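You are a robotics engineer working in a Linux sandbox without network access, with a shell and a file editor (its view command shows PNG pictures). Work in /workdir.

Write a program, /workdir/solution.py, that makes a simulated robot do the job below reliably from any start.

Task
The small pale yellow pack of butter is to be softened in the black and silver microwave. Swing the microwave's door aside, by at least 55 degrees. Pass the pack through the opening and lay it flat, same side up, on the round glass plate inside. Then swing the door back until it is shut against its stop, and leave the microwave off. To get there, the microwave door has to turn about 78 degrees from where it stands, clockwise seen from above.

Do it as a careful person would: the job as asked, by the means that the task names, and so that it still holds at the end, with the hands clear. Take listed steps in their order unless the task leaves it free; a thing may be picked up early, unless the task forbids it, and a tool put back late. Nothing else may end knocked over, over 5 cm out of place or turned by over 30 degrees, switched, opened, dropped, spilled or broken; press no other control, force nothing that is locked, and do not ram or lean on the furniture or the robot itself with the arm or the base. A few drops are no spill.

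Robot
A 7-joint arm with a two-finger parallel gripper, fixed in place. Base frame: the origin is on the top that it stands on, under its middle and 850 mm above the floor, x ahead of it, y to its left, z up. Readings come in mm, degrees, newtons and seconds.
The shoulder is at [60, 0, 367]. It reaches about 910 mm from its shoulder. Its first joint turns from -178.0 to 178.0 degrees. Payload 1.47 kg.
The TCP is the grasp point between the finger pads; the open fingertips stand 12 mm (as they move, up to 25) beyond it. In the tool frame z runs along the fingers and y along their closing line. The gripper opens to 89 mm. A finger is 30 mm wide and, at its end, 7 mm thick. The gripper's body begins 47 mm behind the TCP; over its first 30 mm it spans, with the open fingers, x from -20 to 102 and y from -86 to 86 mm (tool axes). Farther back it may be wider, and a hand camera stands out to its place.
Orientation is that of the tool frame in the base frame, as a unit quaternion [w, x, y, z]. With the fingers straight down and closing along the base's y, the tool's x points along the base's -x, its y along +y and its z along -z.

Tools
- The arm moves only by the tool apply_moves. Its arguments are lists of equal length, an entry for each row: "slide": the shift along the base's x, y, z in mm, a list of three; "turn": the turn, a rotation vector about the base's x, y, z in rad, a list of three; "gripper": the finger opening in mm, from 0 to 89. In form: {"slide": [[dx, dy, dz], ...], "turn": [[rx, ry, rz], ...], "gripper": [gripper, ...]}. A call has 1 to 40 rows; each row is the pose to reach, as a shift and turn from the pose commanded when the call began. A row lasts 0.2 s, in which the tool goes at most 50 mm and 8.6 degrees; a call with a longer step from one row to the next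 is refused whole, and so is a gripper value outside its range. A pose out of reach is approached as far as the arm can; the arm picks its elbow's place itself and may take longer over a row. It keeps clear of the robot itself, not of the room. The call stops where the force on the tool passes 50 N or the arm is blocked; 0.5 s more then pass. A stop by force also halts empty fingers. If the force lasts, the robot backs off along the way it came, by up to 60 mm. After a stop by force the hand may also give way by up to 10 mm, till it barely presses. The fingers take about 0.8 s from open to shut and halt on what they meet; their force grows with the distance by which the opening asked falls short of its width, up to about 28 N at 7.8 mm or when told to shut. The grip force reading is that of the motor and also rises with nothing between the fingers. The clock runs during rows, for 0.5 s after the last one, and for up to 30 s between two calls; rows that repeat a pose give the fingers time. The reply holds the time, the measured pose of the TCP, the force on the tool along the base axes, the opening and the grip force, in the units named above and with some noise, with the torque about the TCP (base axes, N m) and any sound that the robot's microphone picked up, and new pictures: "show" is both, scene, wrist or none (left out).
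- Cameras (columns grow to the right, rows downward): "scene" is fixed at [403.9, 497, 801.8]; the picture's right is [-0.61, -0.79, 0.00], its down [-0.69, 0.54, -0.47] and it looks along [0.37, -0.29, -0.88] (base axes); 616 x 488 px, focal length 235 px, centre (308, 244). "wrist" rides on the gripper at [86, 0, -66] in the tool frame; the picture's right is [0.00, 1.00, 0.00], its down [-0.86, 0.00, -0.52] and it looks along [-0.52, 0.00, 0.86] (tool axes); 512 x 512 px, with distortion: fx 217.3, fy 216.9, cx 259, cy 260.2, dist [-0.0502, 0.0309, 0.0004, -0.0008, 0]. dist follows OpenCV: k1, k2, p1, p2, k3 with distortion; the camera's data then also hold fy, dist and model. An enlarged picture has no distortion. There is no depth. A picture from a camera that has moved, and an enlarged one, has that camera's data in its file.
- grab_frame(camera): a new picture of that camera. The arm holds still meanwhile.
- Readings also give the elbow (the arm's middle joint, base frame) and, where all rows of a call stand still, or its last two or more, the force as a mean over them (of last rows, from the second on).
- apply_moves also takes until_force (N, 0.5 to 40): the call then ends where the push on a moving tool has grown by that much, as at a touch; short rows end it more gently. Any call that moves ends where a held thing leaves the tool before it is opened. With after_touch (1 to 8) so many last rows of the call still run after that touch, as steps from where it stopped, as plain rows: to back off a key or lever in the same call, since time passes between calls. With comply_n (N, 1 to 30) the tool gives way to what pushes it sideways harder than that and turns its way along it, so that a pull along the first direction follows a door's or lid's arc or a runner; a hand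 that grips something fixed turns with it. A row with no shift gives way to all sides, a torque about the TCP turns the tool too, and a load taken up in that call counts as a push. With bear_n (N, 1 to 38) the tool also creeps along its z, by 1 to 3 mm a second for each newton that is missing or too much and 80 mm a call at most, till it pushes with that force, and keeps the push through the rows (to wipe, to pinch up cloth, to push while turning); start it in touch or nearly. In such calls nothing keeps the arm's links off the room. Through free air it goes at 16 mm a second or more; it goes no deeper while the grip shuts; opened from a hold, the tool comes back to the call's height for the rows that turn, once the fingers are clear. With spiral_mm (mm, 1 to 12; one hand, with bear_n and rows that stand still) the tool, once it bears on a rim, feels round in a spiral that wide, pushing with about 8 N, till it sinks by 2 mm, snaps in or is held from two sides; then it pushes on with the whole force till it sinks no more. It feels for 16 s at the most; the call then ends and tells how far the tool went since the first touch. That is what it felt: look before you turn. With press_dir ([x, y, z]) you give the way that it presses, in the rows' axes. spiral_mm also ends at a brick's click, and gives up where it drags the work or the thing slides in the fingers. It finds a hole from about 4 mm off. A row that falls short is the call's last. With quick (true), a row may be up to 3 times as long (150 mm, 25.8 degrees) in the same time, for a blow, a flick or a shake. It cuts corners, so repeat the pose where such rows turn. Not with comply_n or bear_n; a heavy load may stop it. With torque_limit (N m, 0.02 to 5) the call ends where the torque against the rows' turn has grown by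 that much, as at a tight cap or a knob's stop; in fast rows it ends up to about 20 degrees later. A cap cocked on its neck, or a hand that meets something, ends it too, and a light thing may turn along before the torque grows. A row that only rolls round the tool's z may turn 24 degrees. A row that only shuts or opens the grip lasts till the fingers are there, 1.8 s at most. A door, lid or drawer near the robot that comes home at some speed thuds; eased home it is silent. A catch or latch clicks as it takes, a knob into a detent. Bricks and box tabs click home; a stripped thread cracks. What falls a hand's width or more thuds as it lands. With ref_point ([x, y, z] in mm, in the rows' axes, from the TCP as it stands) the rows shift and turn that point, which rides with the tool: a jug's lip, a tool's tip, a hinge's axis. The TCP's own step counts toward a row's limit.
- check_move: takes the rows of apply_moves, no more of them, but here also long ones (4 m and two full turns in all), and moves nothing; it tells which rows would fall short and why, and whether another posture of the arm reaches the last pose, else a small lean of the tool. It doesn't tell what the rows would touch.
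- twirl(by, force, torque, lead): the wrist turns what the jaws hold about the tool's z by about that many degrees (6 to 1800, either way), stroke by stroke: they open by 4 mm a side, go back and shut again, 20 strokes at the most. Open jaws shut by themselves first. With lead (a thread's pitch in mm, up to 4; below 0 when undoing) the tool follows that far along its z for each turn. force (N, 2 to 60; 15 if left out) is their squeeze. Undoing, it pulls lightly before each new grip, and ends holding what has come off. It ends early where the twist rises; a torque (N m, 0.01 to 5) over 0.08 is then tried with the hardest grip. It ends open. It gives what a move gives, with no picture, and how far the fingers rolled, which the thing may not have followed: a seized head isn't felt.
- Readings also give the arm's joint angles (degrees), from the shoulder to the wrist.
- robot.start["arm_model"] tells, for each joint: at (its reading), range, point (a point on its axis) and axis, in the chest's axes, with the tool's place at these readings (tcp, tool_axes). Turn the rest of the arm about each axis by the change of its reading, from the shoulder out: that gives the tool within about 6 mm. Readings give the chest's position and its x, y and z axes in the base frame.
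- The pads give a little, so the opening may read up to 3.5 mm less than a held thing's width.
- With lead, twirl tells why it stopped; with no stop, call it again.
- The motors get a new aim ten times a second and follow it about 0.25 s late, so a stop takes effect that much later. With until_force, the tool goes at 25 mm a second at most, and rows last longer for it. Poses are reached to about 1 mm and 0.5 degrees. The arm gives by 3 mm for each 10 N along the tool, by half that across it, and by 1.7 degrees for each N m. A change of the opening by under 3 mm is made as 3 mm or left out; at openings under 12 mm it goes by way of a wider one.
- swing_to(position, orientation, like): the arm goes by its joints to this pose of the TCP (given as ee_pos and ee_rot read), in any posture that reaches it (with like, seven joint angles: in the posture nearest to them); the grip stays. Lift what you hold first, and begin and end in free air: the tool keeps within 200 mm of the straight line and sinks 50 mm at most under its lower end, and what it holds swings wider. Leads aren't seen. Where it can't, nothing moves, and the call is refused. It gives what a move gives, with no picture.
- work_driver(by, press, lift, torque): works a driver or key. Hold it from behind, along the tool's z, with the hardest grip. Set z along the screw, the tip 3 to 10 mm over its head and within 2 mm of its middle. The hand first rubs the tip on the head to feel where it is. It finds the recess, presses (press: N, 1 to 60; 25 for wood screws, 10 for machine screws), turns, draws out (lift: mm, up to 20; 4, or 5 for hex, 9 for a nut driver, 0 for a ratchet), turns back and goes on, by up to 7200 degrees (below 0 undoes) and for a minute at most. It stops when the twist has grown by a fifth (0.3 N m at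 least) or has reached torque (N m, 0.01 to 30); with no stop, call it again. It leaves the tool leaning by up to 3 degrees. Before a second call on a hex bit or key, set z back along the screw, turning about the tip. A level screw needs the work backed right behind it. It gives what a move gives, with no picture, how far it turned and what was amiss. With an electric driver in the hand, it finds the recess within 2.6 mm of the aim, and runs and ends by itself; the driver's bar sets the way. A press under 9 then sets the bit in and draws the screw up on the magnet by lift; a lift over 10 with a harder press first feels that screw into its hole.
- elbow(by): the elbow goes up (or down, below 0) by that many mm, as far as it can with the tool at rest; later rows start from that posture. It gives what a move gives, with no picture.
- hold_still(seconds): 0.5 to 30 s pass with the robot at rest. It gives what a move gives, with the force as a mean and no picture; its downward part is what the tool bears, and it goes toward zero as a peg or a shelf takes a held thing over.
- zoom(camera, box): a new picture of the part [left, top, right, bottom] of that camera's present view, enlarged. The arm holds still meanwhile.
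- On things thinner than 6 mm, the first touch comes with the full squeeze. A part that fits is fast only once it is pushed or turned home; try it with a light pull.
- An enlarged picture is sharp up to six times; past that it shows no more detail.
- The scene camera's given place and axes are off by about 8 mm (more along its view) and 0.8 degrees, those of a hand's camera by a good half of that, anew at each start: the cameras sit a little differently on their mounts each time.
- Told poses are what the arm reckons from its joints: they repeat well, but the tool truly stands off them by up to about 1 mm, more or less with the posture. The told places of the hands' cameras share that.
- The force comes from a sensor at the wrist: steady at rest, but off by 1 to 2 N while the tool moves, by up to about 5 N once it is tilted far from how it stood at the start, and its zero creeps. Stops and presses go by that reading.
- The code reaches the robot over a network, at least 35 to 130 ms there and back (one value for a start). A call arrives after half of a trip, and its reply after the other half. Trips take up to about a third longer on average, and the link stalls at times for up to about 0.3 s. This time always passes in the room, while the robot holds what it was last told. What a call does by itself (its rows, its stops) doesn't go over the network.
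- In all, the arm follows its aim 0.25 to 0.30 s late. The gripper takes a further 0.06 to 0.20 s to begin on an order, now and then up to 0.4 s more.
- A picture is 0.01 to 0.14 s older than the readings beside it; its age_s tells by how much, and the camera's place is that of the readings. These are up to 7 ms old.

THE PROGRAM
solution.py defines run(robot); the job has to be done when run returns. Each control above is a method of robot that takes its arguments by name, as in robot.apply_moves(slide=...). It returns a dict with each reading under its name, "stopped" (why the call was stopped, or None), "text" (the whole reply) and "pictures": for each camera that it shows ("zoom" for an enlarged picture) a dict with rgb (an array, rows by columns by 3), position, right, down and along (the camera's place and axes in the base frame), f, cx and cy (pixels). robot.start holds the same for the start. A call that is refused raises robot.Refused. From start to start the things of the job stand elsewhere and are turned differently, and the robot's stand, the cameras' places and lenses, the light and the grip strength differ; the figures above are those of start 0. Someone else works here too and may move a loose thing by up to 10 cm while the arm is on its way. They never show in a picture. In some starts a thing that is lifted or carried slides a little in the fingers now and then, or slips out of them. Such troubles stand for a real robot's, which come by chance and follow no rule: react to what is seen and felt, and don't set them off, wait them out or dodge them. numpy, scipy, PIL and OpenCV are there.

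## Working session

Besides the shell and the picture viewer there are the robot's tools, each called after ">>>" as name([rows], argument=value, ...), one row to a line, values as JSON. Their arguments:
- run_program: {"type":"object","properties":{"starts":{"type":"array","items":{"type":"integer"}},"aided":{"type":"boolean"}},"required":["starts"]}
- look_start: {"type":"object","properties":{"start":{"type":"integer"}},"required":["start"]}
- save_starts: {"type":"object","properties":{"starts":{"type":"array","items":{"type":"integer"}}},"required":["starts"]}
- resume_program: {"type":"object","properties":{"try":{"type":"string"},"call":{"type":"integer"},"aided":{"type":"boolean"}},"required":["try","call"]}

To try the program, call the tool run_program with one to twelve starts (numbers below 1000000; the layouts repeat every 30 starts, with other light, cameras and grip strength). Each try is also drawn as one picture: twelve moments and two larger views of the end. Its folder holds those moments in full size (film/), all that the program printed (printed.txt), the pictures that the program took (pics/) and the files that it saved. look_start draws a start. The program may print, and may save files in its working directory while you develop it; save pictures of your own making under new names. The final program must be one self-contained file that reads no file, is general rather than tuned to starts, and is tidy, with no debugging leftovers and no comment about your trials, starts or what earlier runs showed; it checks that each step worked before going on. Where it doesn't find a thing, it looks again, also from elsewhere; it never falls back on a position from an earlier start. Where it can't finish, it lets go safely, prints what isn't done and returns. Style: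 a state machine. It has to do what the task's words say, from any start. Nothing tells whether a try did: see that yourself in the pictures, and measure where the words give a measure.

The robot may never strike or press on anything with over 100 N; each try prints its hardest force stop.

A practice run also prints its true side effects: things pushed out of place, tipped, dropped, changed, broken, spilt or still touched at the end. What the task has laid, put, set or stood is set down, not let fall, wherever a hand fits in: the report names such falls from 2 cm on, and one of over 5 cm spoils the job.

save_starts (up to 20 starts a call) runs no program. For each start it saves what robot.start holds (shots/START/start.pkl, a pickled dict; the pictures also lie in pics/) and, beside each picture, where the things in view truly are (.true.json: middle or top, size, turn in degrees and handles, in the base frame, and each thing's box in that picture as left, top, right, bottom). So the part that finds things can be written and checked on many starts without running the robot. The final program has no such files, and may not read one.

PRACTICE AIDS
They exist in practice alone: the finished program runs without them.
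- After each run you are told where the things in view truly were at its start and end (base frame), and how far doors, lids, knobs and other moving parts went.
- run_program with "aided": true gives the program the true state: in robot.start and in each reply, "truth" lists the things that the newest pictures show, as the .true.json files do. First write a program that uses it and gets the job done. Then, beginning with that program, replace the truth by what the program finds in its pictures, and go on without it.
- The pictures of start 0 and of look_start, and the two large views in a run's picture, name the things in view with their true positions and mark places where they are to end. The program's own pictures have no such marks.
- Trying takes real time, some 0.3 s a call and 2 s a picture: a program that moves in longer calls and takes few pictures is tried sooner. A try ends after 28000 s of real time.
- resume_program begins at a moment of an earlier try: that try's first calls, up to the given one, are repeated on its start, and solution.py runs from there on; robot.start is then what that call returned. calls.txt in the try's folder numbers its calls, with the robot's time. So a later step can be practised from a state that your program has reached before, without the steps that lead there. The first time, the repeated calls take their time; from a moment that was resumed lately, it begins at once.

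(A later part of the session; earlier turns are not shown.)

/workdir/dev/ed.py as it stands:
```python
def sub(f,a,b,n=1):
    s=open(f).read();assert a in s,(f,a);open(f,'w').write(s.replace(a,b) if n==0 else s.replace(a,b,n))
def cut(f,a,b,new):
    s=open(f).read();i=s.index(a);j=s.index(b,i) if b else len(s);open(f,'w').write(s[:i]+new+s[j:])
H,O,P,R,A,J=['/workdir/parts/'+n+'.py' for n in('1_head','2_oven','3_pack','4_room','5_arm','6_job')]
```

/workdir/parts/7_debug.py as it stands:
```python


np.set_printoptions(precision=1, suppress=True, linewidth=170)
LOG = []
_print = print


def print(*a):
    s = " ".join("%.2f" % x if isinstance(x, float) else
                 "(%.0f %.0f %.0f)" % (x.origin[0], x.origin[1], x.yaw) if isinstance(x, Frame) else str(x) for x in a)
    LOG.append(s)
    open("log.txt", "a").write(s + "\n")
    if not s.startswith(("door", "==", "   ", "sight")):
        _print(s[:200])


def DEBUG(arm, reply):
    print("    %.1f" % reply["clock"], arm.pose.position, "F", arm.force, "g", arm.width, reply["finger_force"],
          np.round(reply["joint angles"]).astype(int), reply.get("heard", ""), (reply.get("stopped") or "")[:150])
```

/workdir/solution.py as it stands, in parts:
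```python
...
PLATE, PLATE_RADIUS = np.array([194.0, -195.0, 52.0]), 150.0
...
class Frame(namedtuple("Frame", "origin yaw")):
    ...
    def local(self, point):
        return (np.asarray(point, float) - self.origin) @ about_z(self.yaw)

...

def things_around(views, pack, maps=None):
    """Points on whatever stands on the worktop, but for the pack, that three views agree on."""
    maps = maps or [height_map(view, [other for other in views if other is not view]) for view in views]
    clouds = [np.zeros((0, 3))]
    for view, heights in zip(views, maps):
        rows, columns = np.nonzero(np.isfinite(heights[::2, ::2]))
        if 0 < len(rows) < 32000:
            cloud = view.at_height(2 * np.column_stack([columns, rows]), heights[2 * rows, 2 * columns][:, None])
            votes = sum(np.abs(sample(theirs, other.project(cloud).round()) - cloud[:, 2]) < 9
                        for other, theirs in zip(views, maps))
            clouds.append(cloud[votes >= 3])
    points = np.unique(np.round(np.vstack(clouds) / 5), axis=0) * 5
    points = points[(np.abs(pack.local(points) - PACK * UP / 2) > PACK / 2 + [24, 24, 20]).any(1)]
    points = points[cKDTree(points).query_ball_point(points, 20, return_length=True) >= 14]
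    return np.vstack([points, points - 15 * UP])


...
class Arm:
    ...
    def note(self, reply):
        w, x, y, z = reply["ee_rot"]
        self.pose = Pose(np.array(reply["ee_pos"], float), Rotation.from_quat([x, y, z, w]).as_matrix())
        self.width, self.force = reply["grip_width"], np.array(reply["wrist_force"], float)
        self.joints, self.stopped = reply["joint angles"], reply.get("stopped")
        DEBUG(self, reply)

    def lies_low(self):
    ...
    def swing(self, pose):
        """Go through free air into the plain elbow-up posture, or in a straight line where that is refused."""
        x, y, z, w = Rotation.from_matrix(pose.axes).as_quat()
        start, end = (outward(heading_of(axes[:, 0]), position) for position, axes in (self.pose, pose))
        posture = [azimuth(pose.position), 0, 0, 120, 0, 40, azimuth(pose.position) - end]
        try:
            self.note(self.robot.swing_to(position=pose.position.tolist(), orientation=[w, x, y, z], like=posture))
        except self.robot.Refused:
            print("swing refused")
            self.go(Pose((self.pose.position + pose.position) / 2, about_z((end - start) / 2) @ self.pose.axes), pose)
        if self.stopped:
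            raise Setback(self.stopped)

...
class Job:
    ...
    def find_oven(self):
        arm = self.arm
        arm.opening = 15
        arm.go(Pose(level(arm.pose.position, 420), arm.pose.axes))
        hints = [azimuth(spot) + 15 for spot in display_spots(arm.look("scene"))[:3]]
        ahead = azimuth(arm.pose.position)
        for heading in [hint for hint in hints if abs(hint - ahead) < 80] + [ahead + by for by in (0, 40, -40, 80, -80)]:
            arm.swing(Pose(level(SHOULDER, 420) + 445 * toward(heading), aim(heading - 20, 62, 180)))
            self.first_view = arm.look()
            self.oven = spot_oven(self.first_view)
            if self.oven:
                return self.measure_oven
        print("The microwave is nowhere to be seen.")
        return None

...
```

>>> run_program(starts=[107,108,109,110,111,112,113,114,115,116])

```text
start 107: the program ran to its end; ended at 137 s after 67 calls; force stops 0; side effects: none; picture: runs/022_start107/film.png
truly, at the start (base frame, mm): microwave door middle [668.0, 406.0, 151.0], turned to 0.0 degrees (shut 0.0, open 100.0); butter pack middle [400.0, 75.0, 20.0], turned -69.0 degrees; microwave time dial middle [643.0, 162.0, 157.0], turned to -0.0 degrees (shut 0.0, open 330.0); sandwich press plate middle [320.0, -233.0, 93.0], turned to -0.0 degrees (shut 0.0, open 100.0); microwave start button middle [652.0, 140.0, 49.0], slid to -0.0 (shut 0.0, open 2.0); microwave stop button middle [652.0, 184.0, 49.0], slid to -0.0 (shut 0.0, open 2.0)
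truly, at the end (base frame, mm): microwave door middle [668.0, 406.0, 151.0], turned to 0.0 degrees (shut 0.0, open 100.0); microwave time dial middle [643.0, 162.0, 157.0], turned to -0.0 degrees (shut 0.0, open 330.0); microwave stop button middle [652.0, 184.0, 49.0], slid to -0.0 (shut 0.0, open 2.0); microwave start button middle [652.0, 140.0, 49.0], slid to -0.0 (shut 0.0, open 2.0)
truly, parts that move: microwave door turns from 0 (shut) to 100 (open) degrees: 0 at the start, 0 to 77.6 on the way, 0 at the end; microwave time dial turns from 0 (shut) to 330 (open) degrees: -0 at the start, -0 to -0 on the way, -0 at the end; sandwich press plate turns from 0 (shut) to 100 (open) degrees: -0 at the start, -0 to -0 on the way, -0 at the end; microwave start button slides from 0 (shut) to 2 (open) mm: -0 at the start, -0 to -0 on the way, -0 at the end; microwave stop button slides from 0 (shut) to 2 (open) mm: -0 at the start, -0 to -0 on the way, -0 at the end; microwave turntable turns from 0 (shut) to 90 (open) degrees: 0 at the start, -0.1 to 0 on the way, -0.1 at the end; odds unit top drawer slides from 0 (shut) to 410 (open) mm: 0 at the start, 0 to 0 on the way, 0 at the end; rice cooker heat dial turns from 210 (shut) to 0 (open) degrees: 210 at the start, 210 to 210 on the way, 210 at the end
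oven (651 592 0) [-1.8 -6.4  6.  -0.3 -0.3  0.1]
pack 0.78 (399 74 111)
room 18.00
outside 0.23 leaning 0.19 inside 0.85 [-9.4  1.4 -0. ] True
gap 0.00 1.50

start 108: the program ran to its end; ended at 130 s after 67 calls; force stops 0; side effects: none; picture: runs/022_start108/film.png
truly, at the start (base frame, mm): microwave door middle [668.0, 406.0, 151.0], turned to 0.0 degrees (shut 0.0, open 100.0); butter pack middle [467.0, 66.0, 20.0], turned 16.0 degrees
truly, at the end (base frame, mm): microwave door middle [668.0, 406.0, 151.0], turned to 0.0 degrees (shut 0.0, open 100.0); microwave time dial middle [643.0, 162.0, 157.0], turned to -0.0 degrees (shut 0.0, open 330.0); microwave stop button middle [652.0, 184.0, 49.0], slid to -0.0 (shut 0.0, open 2.0); microwave start button middle [652.0, 140.0, 49.0], slid to -0.0 (shut 0.0, open 2.0)
truly, parts that move: microwave door turns from 0 (shut) to 100 (open) degrees: 0 at the start, 0 to 77.8 on the way, 0 at the end; microwave time dial turns from 0 (shut) to 330 (open) degrees: -0 at the start, -0 to -0 on the way, -0 at the end; microwave stop button slides from 0 (shut) to 2 (open) mm: -0 at the start, -0 to -0 on the way, -0 at the end; microwave start button slides from 0 (shut) to 2 (open) mm: -0 at the start, -0 to -0 on the way, -0 at the end; microwave turntable turns from 0 (shut) to 90 (open) degrees: 0 at the start, 0 to 0 on the way, 0 at the end; odds unit top drawer slides from 0 (shut) to 410 (open) mm: 0 at the start, 0 to 0 on the way, 0 at the end; rice cooker heat dial turns from 210 (shut) to 0 (open) degrees: 210 at the start, 210 to 210 on the way, 210 at the end; sandwich press plate turns from 0 (shut) to 100 (open) degrees: -0 at the start, -0 to -0 on the way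, -0 at the end
oven (653 594 0) [ 5.1 -1.  -0.7  0.4  0.3 -0.2]
pack 0.94 (468 65 16)
room 18.00
outside 0.27 leaning 0.21 inside 0.77 [-8.8  1.6 -0. ] True
gap -0.50 1.00

start 109: the program ran to its end; ended at 134 s after 67 calls; force stops 0; side effects: none; picture: runs/022_start109/film.png
truly, at the start (base frame, mm): microwave door middle [668.0, 406.0, 151.0], turned to 0.0 degrees (shut 0.0, open 100.0); butter pack middle [410.0, 36.0, 20.0], turned 81.0 degrees; microwave time dial middle [643.0, 162.0, 157.0], turned to -0.0 degrees (shut 0.0, open 330.0); microwave start button middle [652.0, 140.0, 49.0], slid to -0.0 (shut 0.0, open 2.0); microwave stop button middle [652.0, 184.0, 49.0], slid to -0.0 (shut 0.0, open 2.0); sandwich press plate middle [320.0, -233.0, 93.0], turned to -0.0 degrees (shut 0.0, open 100.0); rice cooker heat dial middle [737.0, -137.0, 52.0], turned to 210.0 degrees (shut 210.0, open 0.0); sandwich press switch middle [210.0, -119.0, 28.0], turned to -7.0 degrees (shut -7.0, open 7.0); sandwich press middle [320.0, -256.0, 34.0], turned -180.0 degrees
truly, at the end (base frame, mm): microwave door middle [668.0, 406.0, 151.0], turned to -0.0 degrees (shut 0.0, open 100.0); butter pack middle [836.0, 402.0, 72.0], turned 22.0 degrees; microwave time dial middle [643.0, 162.0, 157.0], turned to -0.0 degrees (shut 0.0, open 330.0); microwave stop button middle [652.0, 184.0, 49.0], slid to -0.0 (shut 0.0, open 2.0); microwave start button middle [652.0, 140.0, 49.0], slid to -0.0 (shut 0.0, open 2.0)
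truly, parts that move: microwave door turns from 0 (shut) to 100 (open) degrees: 0 at the start, 0 to 77.9 on the way, -0 at the end; microwave time dial turns from 0 (shut) to 330 (open) degrees: -0 at the start, -0 to -0 on the way, -0 at the end; microwave start button slides from 0 (shut) to 2 (open) mm: -0 at the start, -0 to -0 on the way, -0 at the end; microwave stop button slides from 0 (shut) to 2 (open) mm: -0 at the start, -0 to -0 on the way, -0 at the end; sandwich press plate turns from 0 (shut) to 100 (open) degrees: -0 at the start, -0 to -0 on the way, -0 at the end; rice cooker heat dial turns from 210 (shut) to 0 (open) degrees: 210 at the start, 210 to 210 on the way, 210 at the end; sandwich press switch turns from -7 (shut) to 7 (open) degrees: -7 at the start, -7 to -7 on the way, -7 at the end; microwave turntable turns from 0 (shut) to 90 (open) degrees: 0 at the start, -0.2 to 0 on the way, -0.1 at the end
oven (653 592 -0) [ 1.2 -0.5 -0.8  0.  -0.6 -0.2]
pack 0.93 (408 36 80)
room 18.00
outside 0.27 leaning 0.21 inside 0.76 [-13.  -0.   0.] True
gap -0.50 1.50

start 110: the program ran to its end; ended at 144 s after 75 calls; force stops 0; side effects: none; picture: runs/022_start110/film.png
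truly, at the start (base frame, mm): microwave door middle [668.0, 406.0, 151.0], turned to 0.0 degrees (shut 0.0, open 100.0); butter pack middle [487.0, 17.0, 20.0], turned -143.0 degrees; sandwich press plate middle [320.0, -233.0, 93.0], turned to -0.0 degrees (shut 0.0, open 100.0); microwave time dial middle [643.0, 162.0, 157.0], turned to -0.0 degrees (shut 0.0, open 330.0); sandwich press middle [320.0, -256.0, 34.0], turned -180.0 degrees; microwave start button middle [652.0, 140.0, 49.0], slid to -0.0 (shut 0.0, open 2.0); rice cooker heat dial middle [737.0, -137.0, 52.0], turned to 210.0 degrees (shut 210.0, open 0.0); microwave stop button middle [652.0, 184.0, 49.0], slid to -0.0 (shut 0.0, open 2.0); rice cooker lid middle [829.0, -229.0, 215.0], turned -135.0 degrees; sandwich press cord middle [458.0, -433.0, 32.0]
truly, at the end (base frame, mm): microwave door middle [668.0, 406.0, 151.0], turned to 0.0 degrees (shut 0.0, open 100.0); butter pack middle [834.0, 401.0, 72.0], turned -158.0 degrees; microwave time dial middle [643.0, 162.0, 157.0], turned to -0.0 degrees (shut 0.0, open 330.0); microwave stop button middle [652.0, 184.0, 49.0], slid to -0.0 (shut 0.0, open 2.0); microwave start button middle [652.0, 140.0, 49.0], slid to -0.0 (shut 0.0, open 2.0)
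truly, parts that move: microwave door turns from 0 (shut) to 100 (open) degrees: 0 at the start, 0 to 78 on the way, 0 at the end; sandwich press plate turns from 0 (shut) to 100 (open) degrees: -0 at the start, -0 to -0 on the way, -0 at the end; microwave time dial turns from 0 (shut) to 330 (open) degrees: -0 at the start, -0 to -0 on the way, -0 at the end; microwave start button slides from 0 (shut) to 2 (open) mm: -0 at the start, -0 to -0 on the way, -0 at the end; rice cooker heat dial turns from 210 (shut) to 0 (open) degrees: 210 at the start, 210 to 210 on the way, 210 at the end; microwave stop button slides from 0 (shut) to 2 (open) mm: -0 at the start, -0 to -0 on the way, -0 at the end; microwave turntable turns from 0 (shut) to 90 (open) degrees: 0 at the start, -0.1 to 0 on the way, -0.1 at the end; odds unit top drawer slides from 0 (shut) to 410 (open) mm: 0 at the start, 0 to 0 on the way, 0 at the end
oven (654 593 0) [ 3.3 -2.   4.9  0.2  0.3 -0.2]
pack 0.95 (487 17 37)
room 18.00
lay_pack: stopped in row 6: the held thing left the tool; the commanded pose is now the measured one
outside 0.98 leaning 0.19 inside 0.38 [ 42.9 -90.    0. ] False
outside 0.23 leaning 0.20 inside 0.87 [-12.4   0.4   0. ] True
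gap 0.00 1.50

start 111: the program ran to its end; ended at 174 s after 83 calls; force stops 0; side effects: none; picture: runs/022_start111/film.png
truly, at the start (base frame, mm): microwave door middle [795.0, -221.0, 151.0], turned to 0.0 degrees (shut 0.0, open 100.0); butter pack middle [248.0, -342.0, 20.0], turned 133.0 degrees; microwave plate top [916.0, -354.0, 52.0], turned -135.0 degrees; microwave time dial middle [604.0, -376.0, 157.0], turned to -0.0 degrees (shut 0.0, open 330.0)
truly, at the end (base frame, mm): microwave door middle [795.0, -221.0, 151.0], turned to 0.0 degrees (shut 0.0, open 100.0); microwave time dial middle [604.0, -376.0, 157.0], turned to -0.0 degrees (shut 0.0, open 330.0); microwave stop button middle [626.0, -367.0, 49.0], slid to -0.0 (shut 0.0, open 2.0); microwave start button middle [595.0, -398.0, 49.0], slid to -0.0 (shut 0.0, open 2.0)
truly, parts that move: microwave door turns from 0 (shut) to 100 (open) degrees: 0 at the start, 0 to 78.2 on the way, 0 at the end; microwave time dial turns from 0 (shut) to 330 (open) degrees: -0 at the start, -0 to -0 on the way, -0 at the end; microwave stop button slides from 0 (shut) to 2 (open) mm: -0 at the start, -0 to -0 on the way, -0 at the end; microwave start button slides from 0 (shut) to 2 (open) mm: -0 at the start, -0 to -0 on the way, -0 at the end; microwave turntable turns from 0 (shut) to 90 (open) degrees: 0 at the start, 0 to 0.6 on the way, 0.3 at the end; odds unit top drawer slides from 0 (shut) to 410 (open) mm: 0 at the start, 0 to 0 on the way, 0 at the end; rice cooker heat dial turns from 210 (shut) to 0 (open) degrees: 210 at the start, 210 to 210 on the way, 210 at the end; sandwich press plate turns from 0 (shut) to 100 (open) degrees: -0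 at the start, -0 to -0 on the way, -0 at the end
oven (918 -78 -45) [-3.7  3.   2.9 -0.3  0.1 -0.1]
pack 0.76 (248 -342 133)
room 0.00
drag [146.4 -32.6   0. ] [-0.4 -0.6 -0.7]
pack 0.88 (387 -375 132)
room 18.00
outside 0.23 leaning 0.22 inside 0.87 [-65.8 -17.1   0. ] True
gap -0.50 1.00

start 112: the program ran to its end; ended at 207 s after 98 calls; force stops 0; side effects: none; picture: runs/022_start112/film.png
truly, at the start (base frame, mm): microwave door middle [668.0, 406.0, 151.0], turned to 0.0 degrees (shut 0.0, open 100.0); butter pack middle [406.0, 44.0, 20.0], turned -174.0 degrees; microwave time dial middle [643.0, 162.0, 157.0], turned to -0.0 degrees (shut 0.0, open 330.0); microwave start button middle [652.0, 140.0, 49.0], slid to -0.0 (shut 0.0, open 2.0); microwave stop button middle [652.0, 184.0, 49.0], slid to -0.0 (shut 0.0, open 2.0); sandwich press plate middle [320.0, -233.0, 93.0], turned to -0.0 degrees (shut 0.0, open 100.0)
truly, at the end (base frame, mm): microwave door middle [668.0, 406.0, 151.0], turned to 0.0 degrees (shut 0.0, open 100.0); butter pack middle [833.0, 401.0, 72.0], turned -159.0 degrees; microwave time dial middle [643.0, 162.0, 157.0], turned to -0.0 degrees (shut 0.0, open 330.0); microwave stop button middle [652.0, 184.0, 49.0], slid to -0.0 (shut 0.0, open 2.0); microwave start button middle [652.0, 140.0, 49.0], slid to -0.0 (shut 0.0, open 2.0)
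truly, parts that move: microwave door turns from 0 (shut) to 100 (open) degrees: 0 at the start, 0 to 78.2 on the way, 0 at the end; microwave time dial turns from 0 (shut) to 330 (open) degrees: -0 at the start, -0 to -0 on the way, -0 at the end; microwave start button slides from 0 (shut) to 2 (open) mm: -0 at the start, -0 to -0 on the way, -0 at the end; microwave stop button slides from 0 (shut) to 2 (open) mm: -0 at the start, -0 to -0 on the way, -0 at the end; sandwich press plate turns from 0 (shut) to 100 (open) degrees: -0 at the start, -0 to -0 on the way, -0 at the end; microwave turntable turns from 0 (shut) to 90 (open) degrees: 0 at the start, 0 to 0 on the way, -0 at the end; odds unit top drawer slides from 0 (shut) to 410 (open) mm: 0 at the start, 0 to 0 on the way, 0 at the end; rice cooker heat dial turns from 210 (shut) to 0 (open) degrees: 210 at the start, 210 to 210 on the way, 210 at the end
oven (653 593 0) [2.8 5.8 8.7 0.  0.4 0.2]
pack 0.75 (405 44 5)
room 7.07
drag [114.3 -14.    0. ] [-0.5  0.2 -0.9]
pack 0.65 (337 51 5)
room 3.24
drag [149.  -17.1   0. ] [-0.2 -0.7 -0.7]
pack 0.82 (476 34 3)
room 18.00
outside 0.28 leaning 0.22 inside 0.82 [-13.    1.4   0. ] True
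gap 0.00 0.50

start 113: the program ran to its end; ended at 173 s after 83 calls; force stops 0; side effects: none; picture: runs/022_start113/film.png
truly, at the start (base frame, mm): microwave door middle [668.0, 406.0, 151.0], turned to 0.0 degrees (shut 0.0, open 100.0); butter pack middle [358.0, -16.0, 20.0], turned -41.0 degrees; microwave time dial middle [643.0, 162.0, 157.0], turned to -0.0 degrees (shut 0.0, open 330.0); microwave start button middle [652.0, 140.0, 49.0], slid to -0.0 (shut 0.0, open 2.0); microwave stop button middle [652.0, 184.0, 49.0], slid to -0.0 (shut 0.0, open 2.0)
truly, at the end (base frame, mm): microwave door middle [668.0, 406.0, 151.0], turned to 0.0 degrees (shut 0.0, open 100.0); butter pack middle [833.0, 398.0, 72.0], turned -158.0 degrees; microwave time dial middle [643.0, 162.0, 157.0], turned to -0.0 degrees (shut 0.0, open 330.0); microwave stop button middle [652.0, 184.0, 49.0], slid to -0.0 (shut 0.0, open 2.0); microwave start button middle [652.0, 140.0, 49.0], slid to -0.0 (shut 0.0, open 2.0)
truly, parts that move: microwave door turns from 0 (shut) to 100 (open) degrees: 0 at the start, 0 to 77.8 on the way, 0 at the end; microwave time dial turns from 0 (shut) to 330 (open) degrees: -0 at the start, -0 to -0 on the way, -0 at the end; microwave start button slides from 0 (shut) to 2 (open) mm: -0 at the start, -0 to -0 on the way, -0 at the end; microwave stop button slides from 0 (shut) to 2 (open) mm: -0 at the start, -0 to -0 on the way, -0 at the end; microwave turntable turns from 0 (shut) to 90 (open) degrees: 0 at the start, 0 to 0 on the way, 0 at the end; odds unit top drawer slides from 0 (shut) to 410 (open) mm: 0 at the start, 0 to 0 on the way, 0 at the end; rice cooker heat dial turns from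 210 (shut) to 0 (open) degrees: 210 at the start, 210 to 210 on the way, 210 at the end; sandwich press plate turns from 0 (shut) to 100 (open) degrees: -0 at the start, -0 to -0 on the way, -0 at the end
oven (655 591 -0) [ 0.8  2.1  4.4  0.  -0.1 -0.1]
pack 0.81 (361 -17 139)
room 0.00
drag [144.4  40.6   0. ] [-0.  -0.5 -0.9]
pack 0.94 (496 22 139)
room 18.00
outside 0.25 leaning 0.21 inside 0.82 [-14.4  -3.4   0. ] True
gap 0.00 1.00

start 114: the program ran to its end; ended at 180 s after 82 calls; force stops 0; side effects: none; picture: runs/022_start114/film.png
truly, at the start (base frame, mm): microwave door middle [760.0, -185.0, 151.0], turned to 0.0 degrees (shut 0.0, open 100.0); butter pack middle [292.0, -359.0, 20.0], turned 20.0 degrees; microwave time dial middle [569.0, -340.0, 157.0], turned to -0.0 degrees (shut 0.0, open 330.0); microwave start button middle [559.0, -362.0, 49.0], slid to -0.0 (shut 0.0, open 2.0); microwave stop button middle [591.0, -331.0, 49.0], slid to -0.0 (shut 0.0, open 2.0); rice cooker heat dial middle [424.0, -618.0, 52.0], turned to 210.0 degrees (shut 210.0, open 0.0); sandwich press plate middle [62.0, -391.0, 93.0], turned to -0.0 degrees (shut 0.0, open 100.0)
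truly, at the end (base frame, mm): microwave door middle [760.0, -185.0, 151.0], turned to 0.0 degrees (shut 0.0, open 100.0); microwave time dial middle [569.0, -340.0, 157.0], turned to -0.0 degrees (shut 0.0, open 330.0); microwave stop button middle [591.0, -331.0, 49.0], slid to -0.0 (shut 0.0, open 2.0); microwave start button middle [559.0, -362.0, 49.0], slid to -0.0 (shut 0.0, open 2.0)
truly, parts that move: microwave door turns from 0 (shut) to 100 (open) degrees: 0 at the start, 0 to 78.3 on the way, 0 at the end; microwave time dial turns from 0 (shut) to 330 (open) degrees: -0 at the start, -0 to -0 on the way, -0 at the end; microwave start button slides from 0 (shut) to 2 (open) mm: -0 at the start, -0 to -0 on the way, -0 at the end; microwave stop button slides from 0 (shut) to 2 (open) mm: -0 at the start, -0 to -0 on the way, -0 at the end; rice cooker heat dial turns from 210 (shut) to 0 (open) degrees: 210 at the start, 210 to 210 on the way, 210 at the end; sandwich press plate turns from 0 (shut) to 100 (open) degrees: -0 at the start, -0 to -0 on the way, -0 at the end; microwave turntable turns from 0 (shut) to 90 (open) degrees: 0 at the start, 0 to 0 on the way, -0 at the end; odds unit top drawer slides from 0 (shut) to 410 (open) mm: 0 at the start, 0 to 0 on the way, 0 at the end
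oven (884 -44 -45) [ 4.2  6.3  7.1 -0.  -0.3  0.2]
pack 0.97 (293 -359 19)
room 7.10
drag [95.7 14.1  0. ] [-0.4 -0.3 -0.9]
pack 0.96 (300 -297 24)
room 18.00
outside 0.30 leaning 0.22 inside 0.78 [-14.    0.6   0. ] True
gap -0.50 0.50

start 115: the program ran to its end; ended at 134 s after 67 calls; force stops 0; side effects: none; picture: runs/022_start115/film.png
truly, at the start (base frame, mm): microwave door middle [668.0, 406.0, 151.0], turned to 0.0 degrees (shut 0.0, open 100.0); butter pack middle [526.0, 76.0, 20.0], turned -128.0 degrees; microwave time dial middle [643.0, 162.0, 157.0], turned to -0.0 degrees (shut 0.0, open 330.0); microwave stop button middle [652.0, 184.0, 49.0], slid to -0.0 (shut 0.0, open 2.0); microwave start button middle [652.0, 140.0, 49.0], slid to -0.0 (shut 0.0, open 2.0)
truly, at the end (base frame, mm): microwave door middle [668.0, 406.0, 151.0], turned to 0.0 degrees (shut 0.0, open 100.0); butter pack middle [832.0, 401.0, 72.0], turned -159.0 degrees; microwave time dial middle [643.0, 162.0, 157.0], turned to -0.0 degrees (shut 0.0, open 330.0); microwave stop button middle [652.0, 184.0, 49.0], slid to -0.0 (shut 0.0, open 2.0); microwave start button middle [652.0, 140.0, 49.0], slid to -0.0 (shut 0.0, open 2.0)
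truly, parts that move: microwave door turns from 0 (shut) to 100 (open) degrees: 0 at the start, 0 to 78.2 on the way, 0 at the end; microwave time dial turns from 0 (shut) to 330 (open) degrees: -0 at the start, -0 to -0 on the way, -0 at the end; microwave stop button slides from 0 (shut) to 2 (open) mm: -0 at the start, -0 to -0 on the way, -0 at the end; microwave start button slides from 0 (shut) to 2 (open) mm: -0 at the start, -0 to -0 on the way, -0 at the end; microwave turntable turns from 0 (shut) to 90 (open) degrees: 0 at the start, -0.4 to 0 on the way, -0.4 at the end; odds unit top drawer slides from 0 (shut) to 410 (open) mm: 0 at the start, 0 to 0 on the way, 0 at the end; rice cooker heat dial turns from 210 (shut) to 0 (open) degrees: 210 at the start, 210 to 210 on the way, 210 at the end; sandwich press plate turns from 0 (shut) to 100 (open) degrees: -0 at the start, -0 to -0 on the way, -0 at the end
oven (655 594 -0) [-1.   2.1  7.2  0.1  0.3 -0.1]
pack 0.97 (525 77 52)
room 18.00
outside 0.23 leaning 0.23 inside 0.90 [-18.    0.5   0. ] True
gap -0.50 1.00

start 116: the program ran to its end; ended at 133 s after 67 calls; force stops 0; side effects: none; picture: runs/022_start116/film.png
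truly, at the start (base frame, mm): microwave door middle [795.0, -221.0, 151.0], turned to 0.0 degrees (shut 0.0, open 100.0); butter pack middle [356.0, -373.0, 20.0], turned -1.0 degrees
truly, at the end (base frame, mm): microwave door middle [795.0, -221.0, 151.0], turned to 0.0 degrees (shut 0.0, open 100.0); butter pack middle [866.0, -324.0, 72.0], turned -28.0 degrees; microwave time dial middle [604.0, -376.0, 157.0], turned to -0.0 degrees (shut 0.0, open 330.0); microwave stop button middle [626.0, -367.0, 49.0], slid to -0.0 (shut 0.0, open 2.0); microwave start button middle [595.0, -398.0, 49.0], slid to -0.0 (shut 0.0, open 2.0)
truly, parts that move: microwave door turns from 0 (shut) to 100 (open) degrees: 0 at the start, 0 to 78.1 on the way, 0 at the end; microwave time dial turns from 0 (shut) to 330 (open) degrees: -0 at the start, -0 to -0 on the way, -0 at the end; microwave stop button slides from 0 (shut) to 2 (open) mm: -0 at the start, -0 to -0 on the way, -0 at the end; microwave start button slides from 0 (shut) to 2 (open) mm: -0 at the start, -0 to -0 on the way, -0 at the end; microwave turntable turns from 0 (shut) to 90 (open) degrees: 0 at the start, -0.2 to 0 on the way, -0.2 at the end; odds unit top drawer slides from 0 (shut) to 410 (open) mm: 0 at the start, 0 to 0 on the way, 0 at the end; rice cooker heat dial turns from 210 (shut) to 0 (open) degrees: 210 at the start, 210 to 210 on the way, 210 at the end; sandwich press plate turns from 0 (shut) to 100 (open) degrees: -0 at the start, -0 to -0 on the way, -0 at the end
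oven (917 -78 -45) [  4.   -1.3 -11.   -0.    0.6   0.1]
pack 0.97 (357 -374 -1)
room 18.00
outside 0.26 leaning 0.17 inside 0.81 [-52. -15.   0.] True
gap -3.00 0.50
```

```bash
cd /workdir && grep -A14 "== regrip_pack" runs/022_start111/log.txt; cat > dev/forces.py <<'EOF'
import glob,re,sys,numpy as np
for f in sorted(glob.glob(sys.argv[1]+'/log.txt')):
    st='';mx={}
    for l in open(f):
        if l.startswith('=='): st=l.split()[1]
        m=re.search(r'F \[(.*?)\]',l)
        if m:
            F=np.linalg.norm(np.array(m[1].split(),float));mx[st]=max(mx.get(st,0),F)
            if 'thud' in l or 'crack' in l: print('   SOUND',f,st,l.strip()[-80:])
    print(f[5:-8],{k:round(v) for k,v in mx.items() if v>7})
EOF
python3 dev/forces.py 'runs/02[12]*'
```

```text
== regrip_pack
    120.8 [ 628.1 -176.3   81.3] F [-0.1 -0.3  0.5] g 88.80 0.10 [-10  55  -8 126  -2 -57   8]  
sight 0.90 (689 -194 162)
    124.4 [ 666.8 -186.4   31.3] F [ 0.2 -0.4  0.3] g 88.80 0.10 [-11  66  -7 111  -1 -54   8]  
    126.3 [ 666.7 -186.5   31.7] F [-1.7  0.2  2.4] g 62.40 25.60 [-11  66  -7 111  -1 -54   8]  
== lay_pack
    128.5 [ 722.1 -188.7   96.4] F [ 0.1 -0.4 -2. ] g 62.40 26.00 [  0  59 -12 105  21 -38   5]  
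    131.5 [ 763.9 -233.1   98.2] F [ 0.  -0.2 -2.2] g 62.40 25.70 [ -4  65 -13  92  18 -31   5]  
    133.3 [ 846.1 -312.5   99.3] F [ 0.  -0.7 -0.6] g 62.90 23.00 [-13  84 -16  51  14  -9   6]  
    134.6 [ 846.1 -311.3   99.1] F [0.9 0.1 0.3] g 62.90 22.60 [-13  84 -15  51  14  -9   6]  stopped in row 3: the force on the tool changed by as much as was asked; the commanded pose now lies on the row's line, as far along as the tool got
    135.8 [ 846.  -311.5   99. ] F [ 0.3 -0.4  0.4] g 88.80 0.10 [-13  84 -15  51  14  -9   6]  
== check_pack
    137.7 [ 691.5 -184.8  130. ] F [ 0.  -0.2  0.4] g 88.80 0.10 [ -1  51 -10 116  20 -41   3]  
outside 0.23 leaning 0.22 inside 0.87 [-65.8 -17.1   0. ] True
    140.6 [ 589.2 -163.   200.7] F [0.2 0.  0.4] g 88.80 0.00 [-15  18  -3 141  -2 -19   3]  
021_start100 {'close_door': 8}
021_start101 {'close_door': 8}
021_start102 {'drag_pack': 8}
021_start103 {'close_door': 8}
021_start104 {'drag_pack': 9, 'close_door': 8}
021_start105 {'close_door': 9}
021_start106 {'close_door': 8}
021_start97 {'drag_pack': 10}
021_start98 {}
021_start99 {'open_door': 11, 'close_door': 10}
022_start107 {}
022_start108 {'open_door': 7}
022_start109 {'close_door': 8}
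022_start110 {}
022_start111 {'drag_pack': 10, 'close_door': 10}
022_start112 {}
022_start113 {'drag_pack': 10, 'close_door': 9}
022_start114 {'close_door': 8}
022_start115 {'open_door': 11}
022_start116 {}
```

View /workdir/runs/022_start111/film.png

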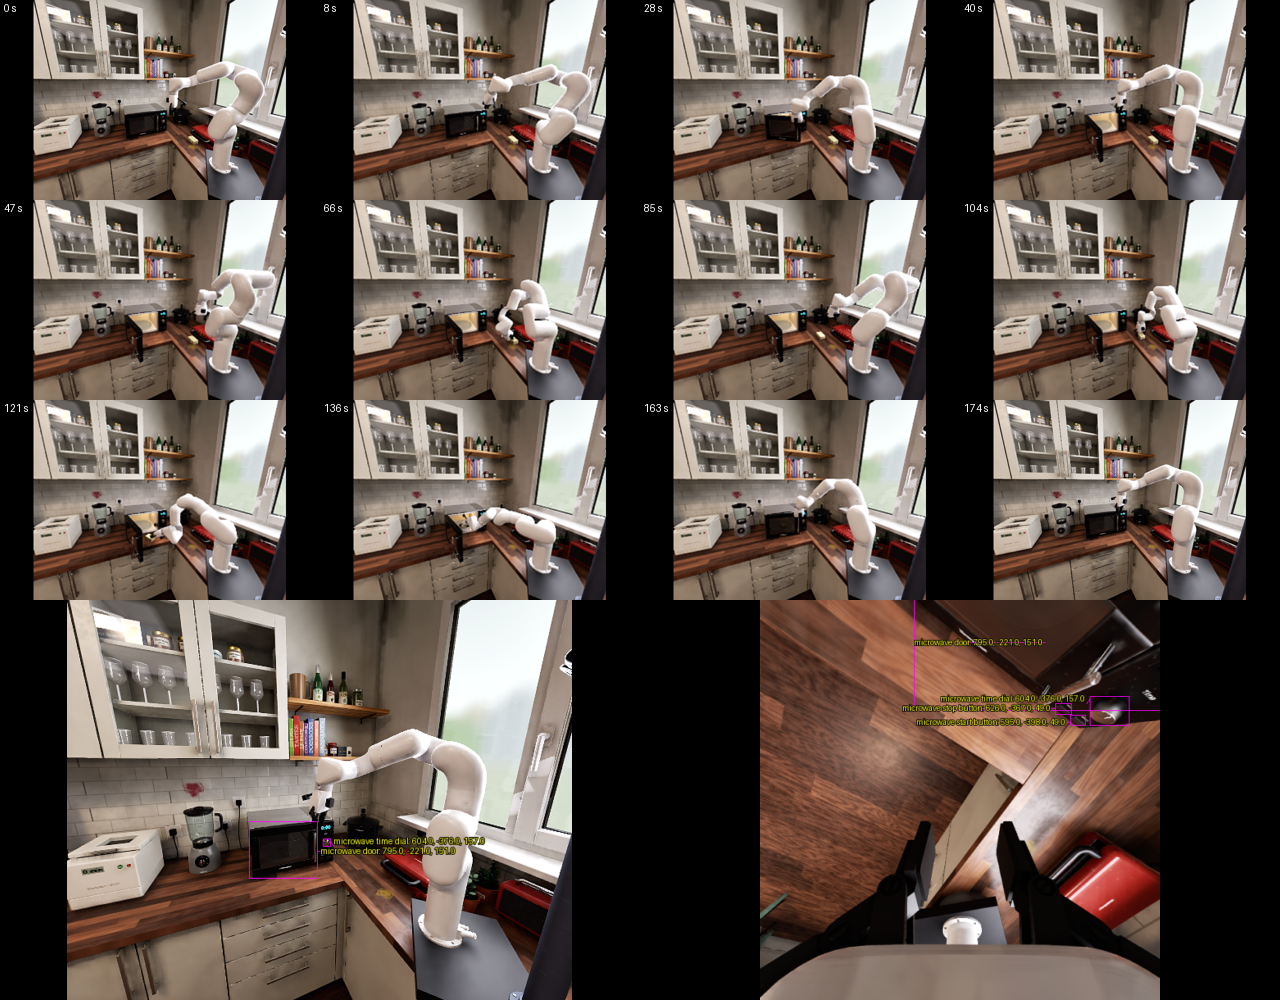

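```bash
cd /workdir && cat > /tmp/e.py <<'EOF'
exec(open('/workdir/dev/ed.py').read())
import re
sub(A,'        DEBUG(self, reply)\n','')
sub(A,'            print("swing refused")\n','')
s=open(J).read()
s=re.sub(r'\n *print\("(==|oven|door %|gap|pack"|room|sight|drag|outside).*','',s)
open(J,'w').write(s)
sub(R,'def things_around(views, pack, maps=None):','def things_around(views, pack):')
sub(R,'maps = maps or [','maps = [')
sub(J,'''        for heading in [hint for hint in hints if abs(hint - ahead) < 80] + [ahead + by for by in (0, 40, -40, 80, -80)]:
''','''        sweep = [ahead + by for by in (0, 40, -40, 80, -80)]
        for heading in [hint for hint in hints if abs(hint - ahead) < 80] + sweep:
''')
EOF
python3 /tmp/e.py; git status 2>/dev/null | head -1; rm parts/7_debug.py; cat > dev/debug.py <<'EOF'


np.set_printoptions(precision=1, suppress=True, linewidth=170)
_print = print


def _s(x):
    if isinstance(x, float):
        return "%.2f" % x
    if isinstance(x, Frame):
        return "(%.0f %.0f %.0f)" % (x.origin[0], x.origin[1], x.yaw)
    return str(x)


def log(*a):
    open("log.txt", "a").write(" ".join(map(_s, a)) + "\n")


def print(*a):
    log(*a)
    _print(" ".join(map(_s, a))[:110])


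def _after(owner, name, report):
    inner = owner[name] if isinstance(owner, dict) else getattr(owner, name)

    def outer(*a, **k):
        result = inner(*a, **k)
        report(result, *a)
        return result
    if isinstance(owner, dict):
        owner[name] = outer
    else:
        setattr(owner, name, outer)


_after(Arm, "note", lambda _, arm, reply: log(
    "    %.1f" % reply["clock"], arm.pose.position, "F", arm.force, "g", arm.width, reply["finger_force"],
    np.round(reply["joint angles"]).astype(int), reply.get("heard", ""), (reply.get("stopped") or "")[:150]))
_after(globals(), "find_pack", lambda r, views, near, *a: log("found", len(views), "z%.0f" % near[2], *r))
_after(globals(), "find_leaning_pack", lambda r, *a: log("leaning", *r))
_after(globals(), "fit_oven", lambda r, *a: log("oven", *(r or ())))
_after(globals(), "plan_grip", lambda r, *a: log("room", float(r[0])))
_after(globals(), "door_edge", lambda r, *a: log("edge", r))
_after(Job, "turn_door", lambda r, job, *a: log("door", float(job.door), job.handle))
TRAIL = []


def _state(name):
    inner = getattr(Job, name)

    def outer(self):
        log("==", name)
        TRAIL.append(name.replace("_pack", ""))
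        return inner(self)
    outer.__name__ = name
    setattr(Job, name, outer)


for _name in ("find_oven measure_oven open_door find_pack drag_pack pick_pack stage_pack regrip_pack lay_pack "
              "check_pack free_pack push_pack close_door check_door recover").split():
    _state(_name)
_after(Job, "run", lambda r, job: _print(*TRAIL[3:-2], job.oven.local(job.pack.origin) - PLATE if job.pack else ""))
EOF
cat parts/*.py > /tmp/final.py; awk 'length>120{print FILENAME": "FNR": "length}' /tmp/final.py; grep -n "print(" /tmp/final.py; python3 -m pyflakes /tmp/final.py 2>&1 | head; python3 - <<'EOF'
import re
s=open('/tmp/final.py').read()
for n in sorted(set(re.findall(r'\b[A-Z][A-Z_]{2,}\b',s))|set(re.findall(r'def (\w+)',s))):
    if len(re.findall(r'\b'+n+r'\b',s))<2: print('unused',n)
EOF
cat parts/*.py dev/debug.py > solution.py; python3 -c "import solution"; rm -f log.txt
```

```text
630:                print(f"{state.__name__}: {setback}")
650:        print("The microwave is nowhere to be seen.")
772:            print("The pack is nowhere to be seen.")
1016:            print(f"The hand could not get clear: {setback}")
1018:            print("Not done: the pack is not on the plate.")
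1020:            print("Not done: the door is not shut.")
python3.13: No module named pyflakes
unused INTER_NEAREST
unused PLATE_RADIUS
```

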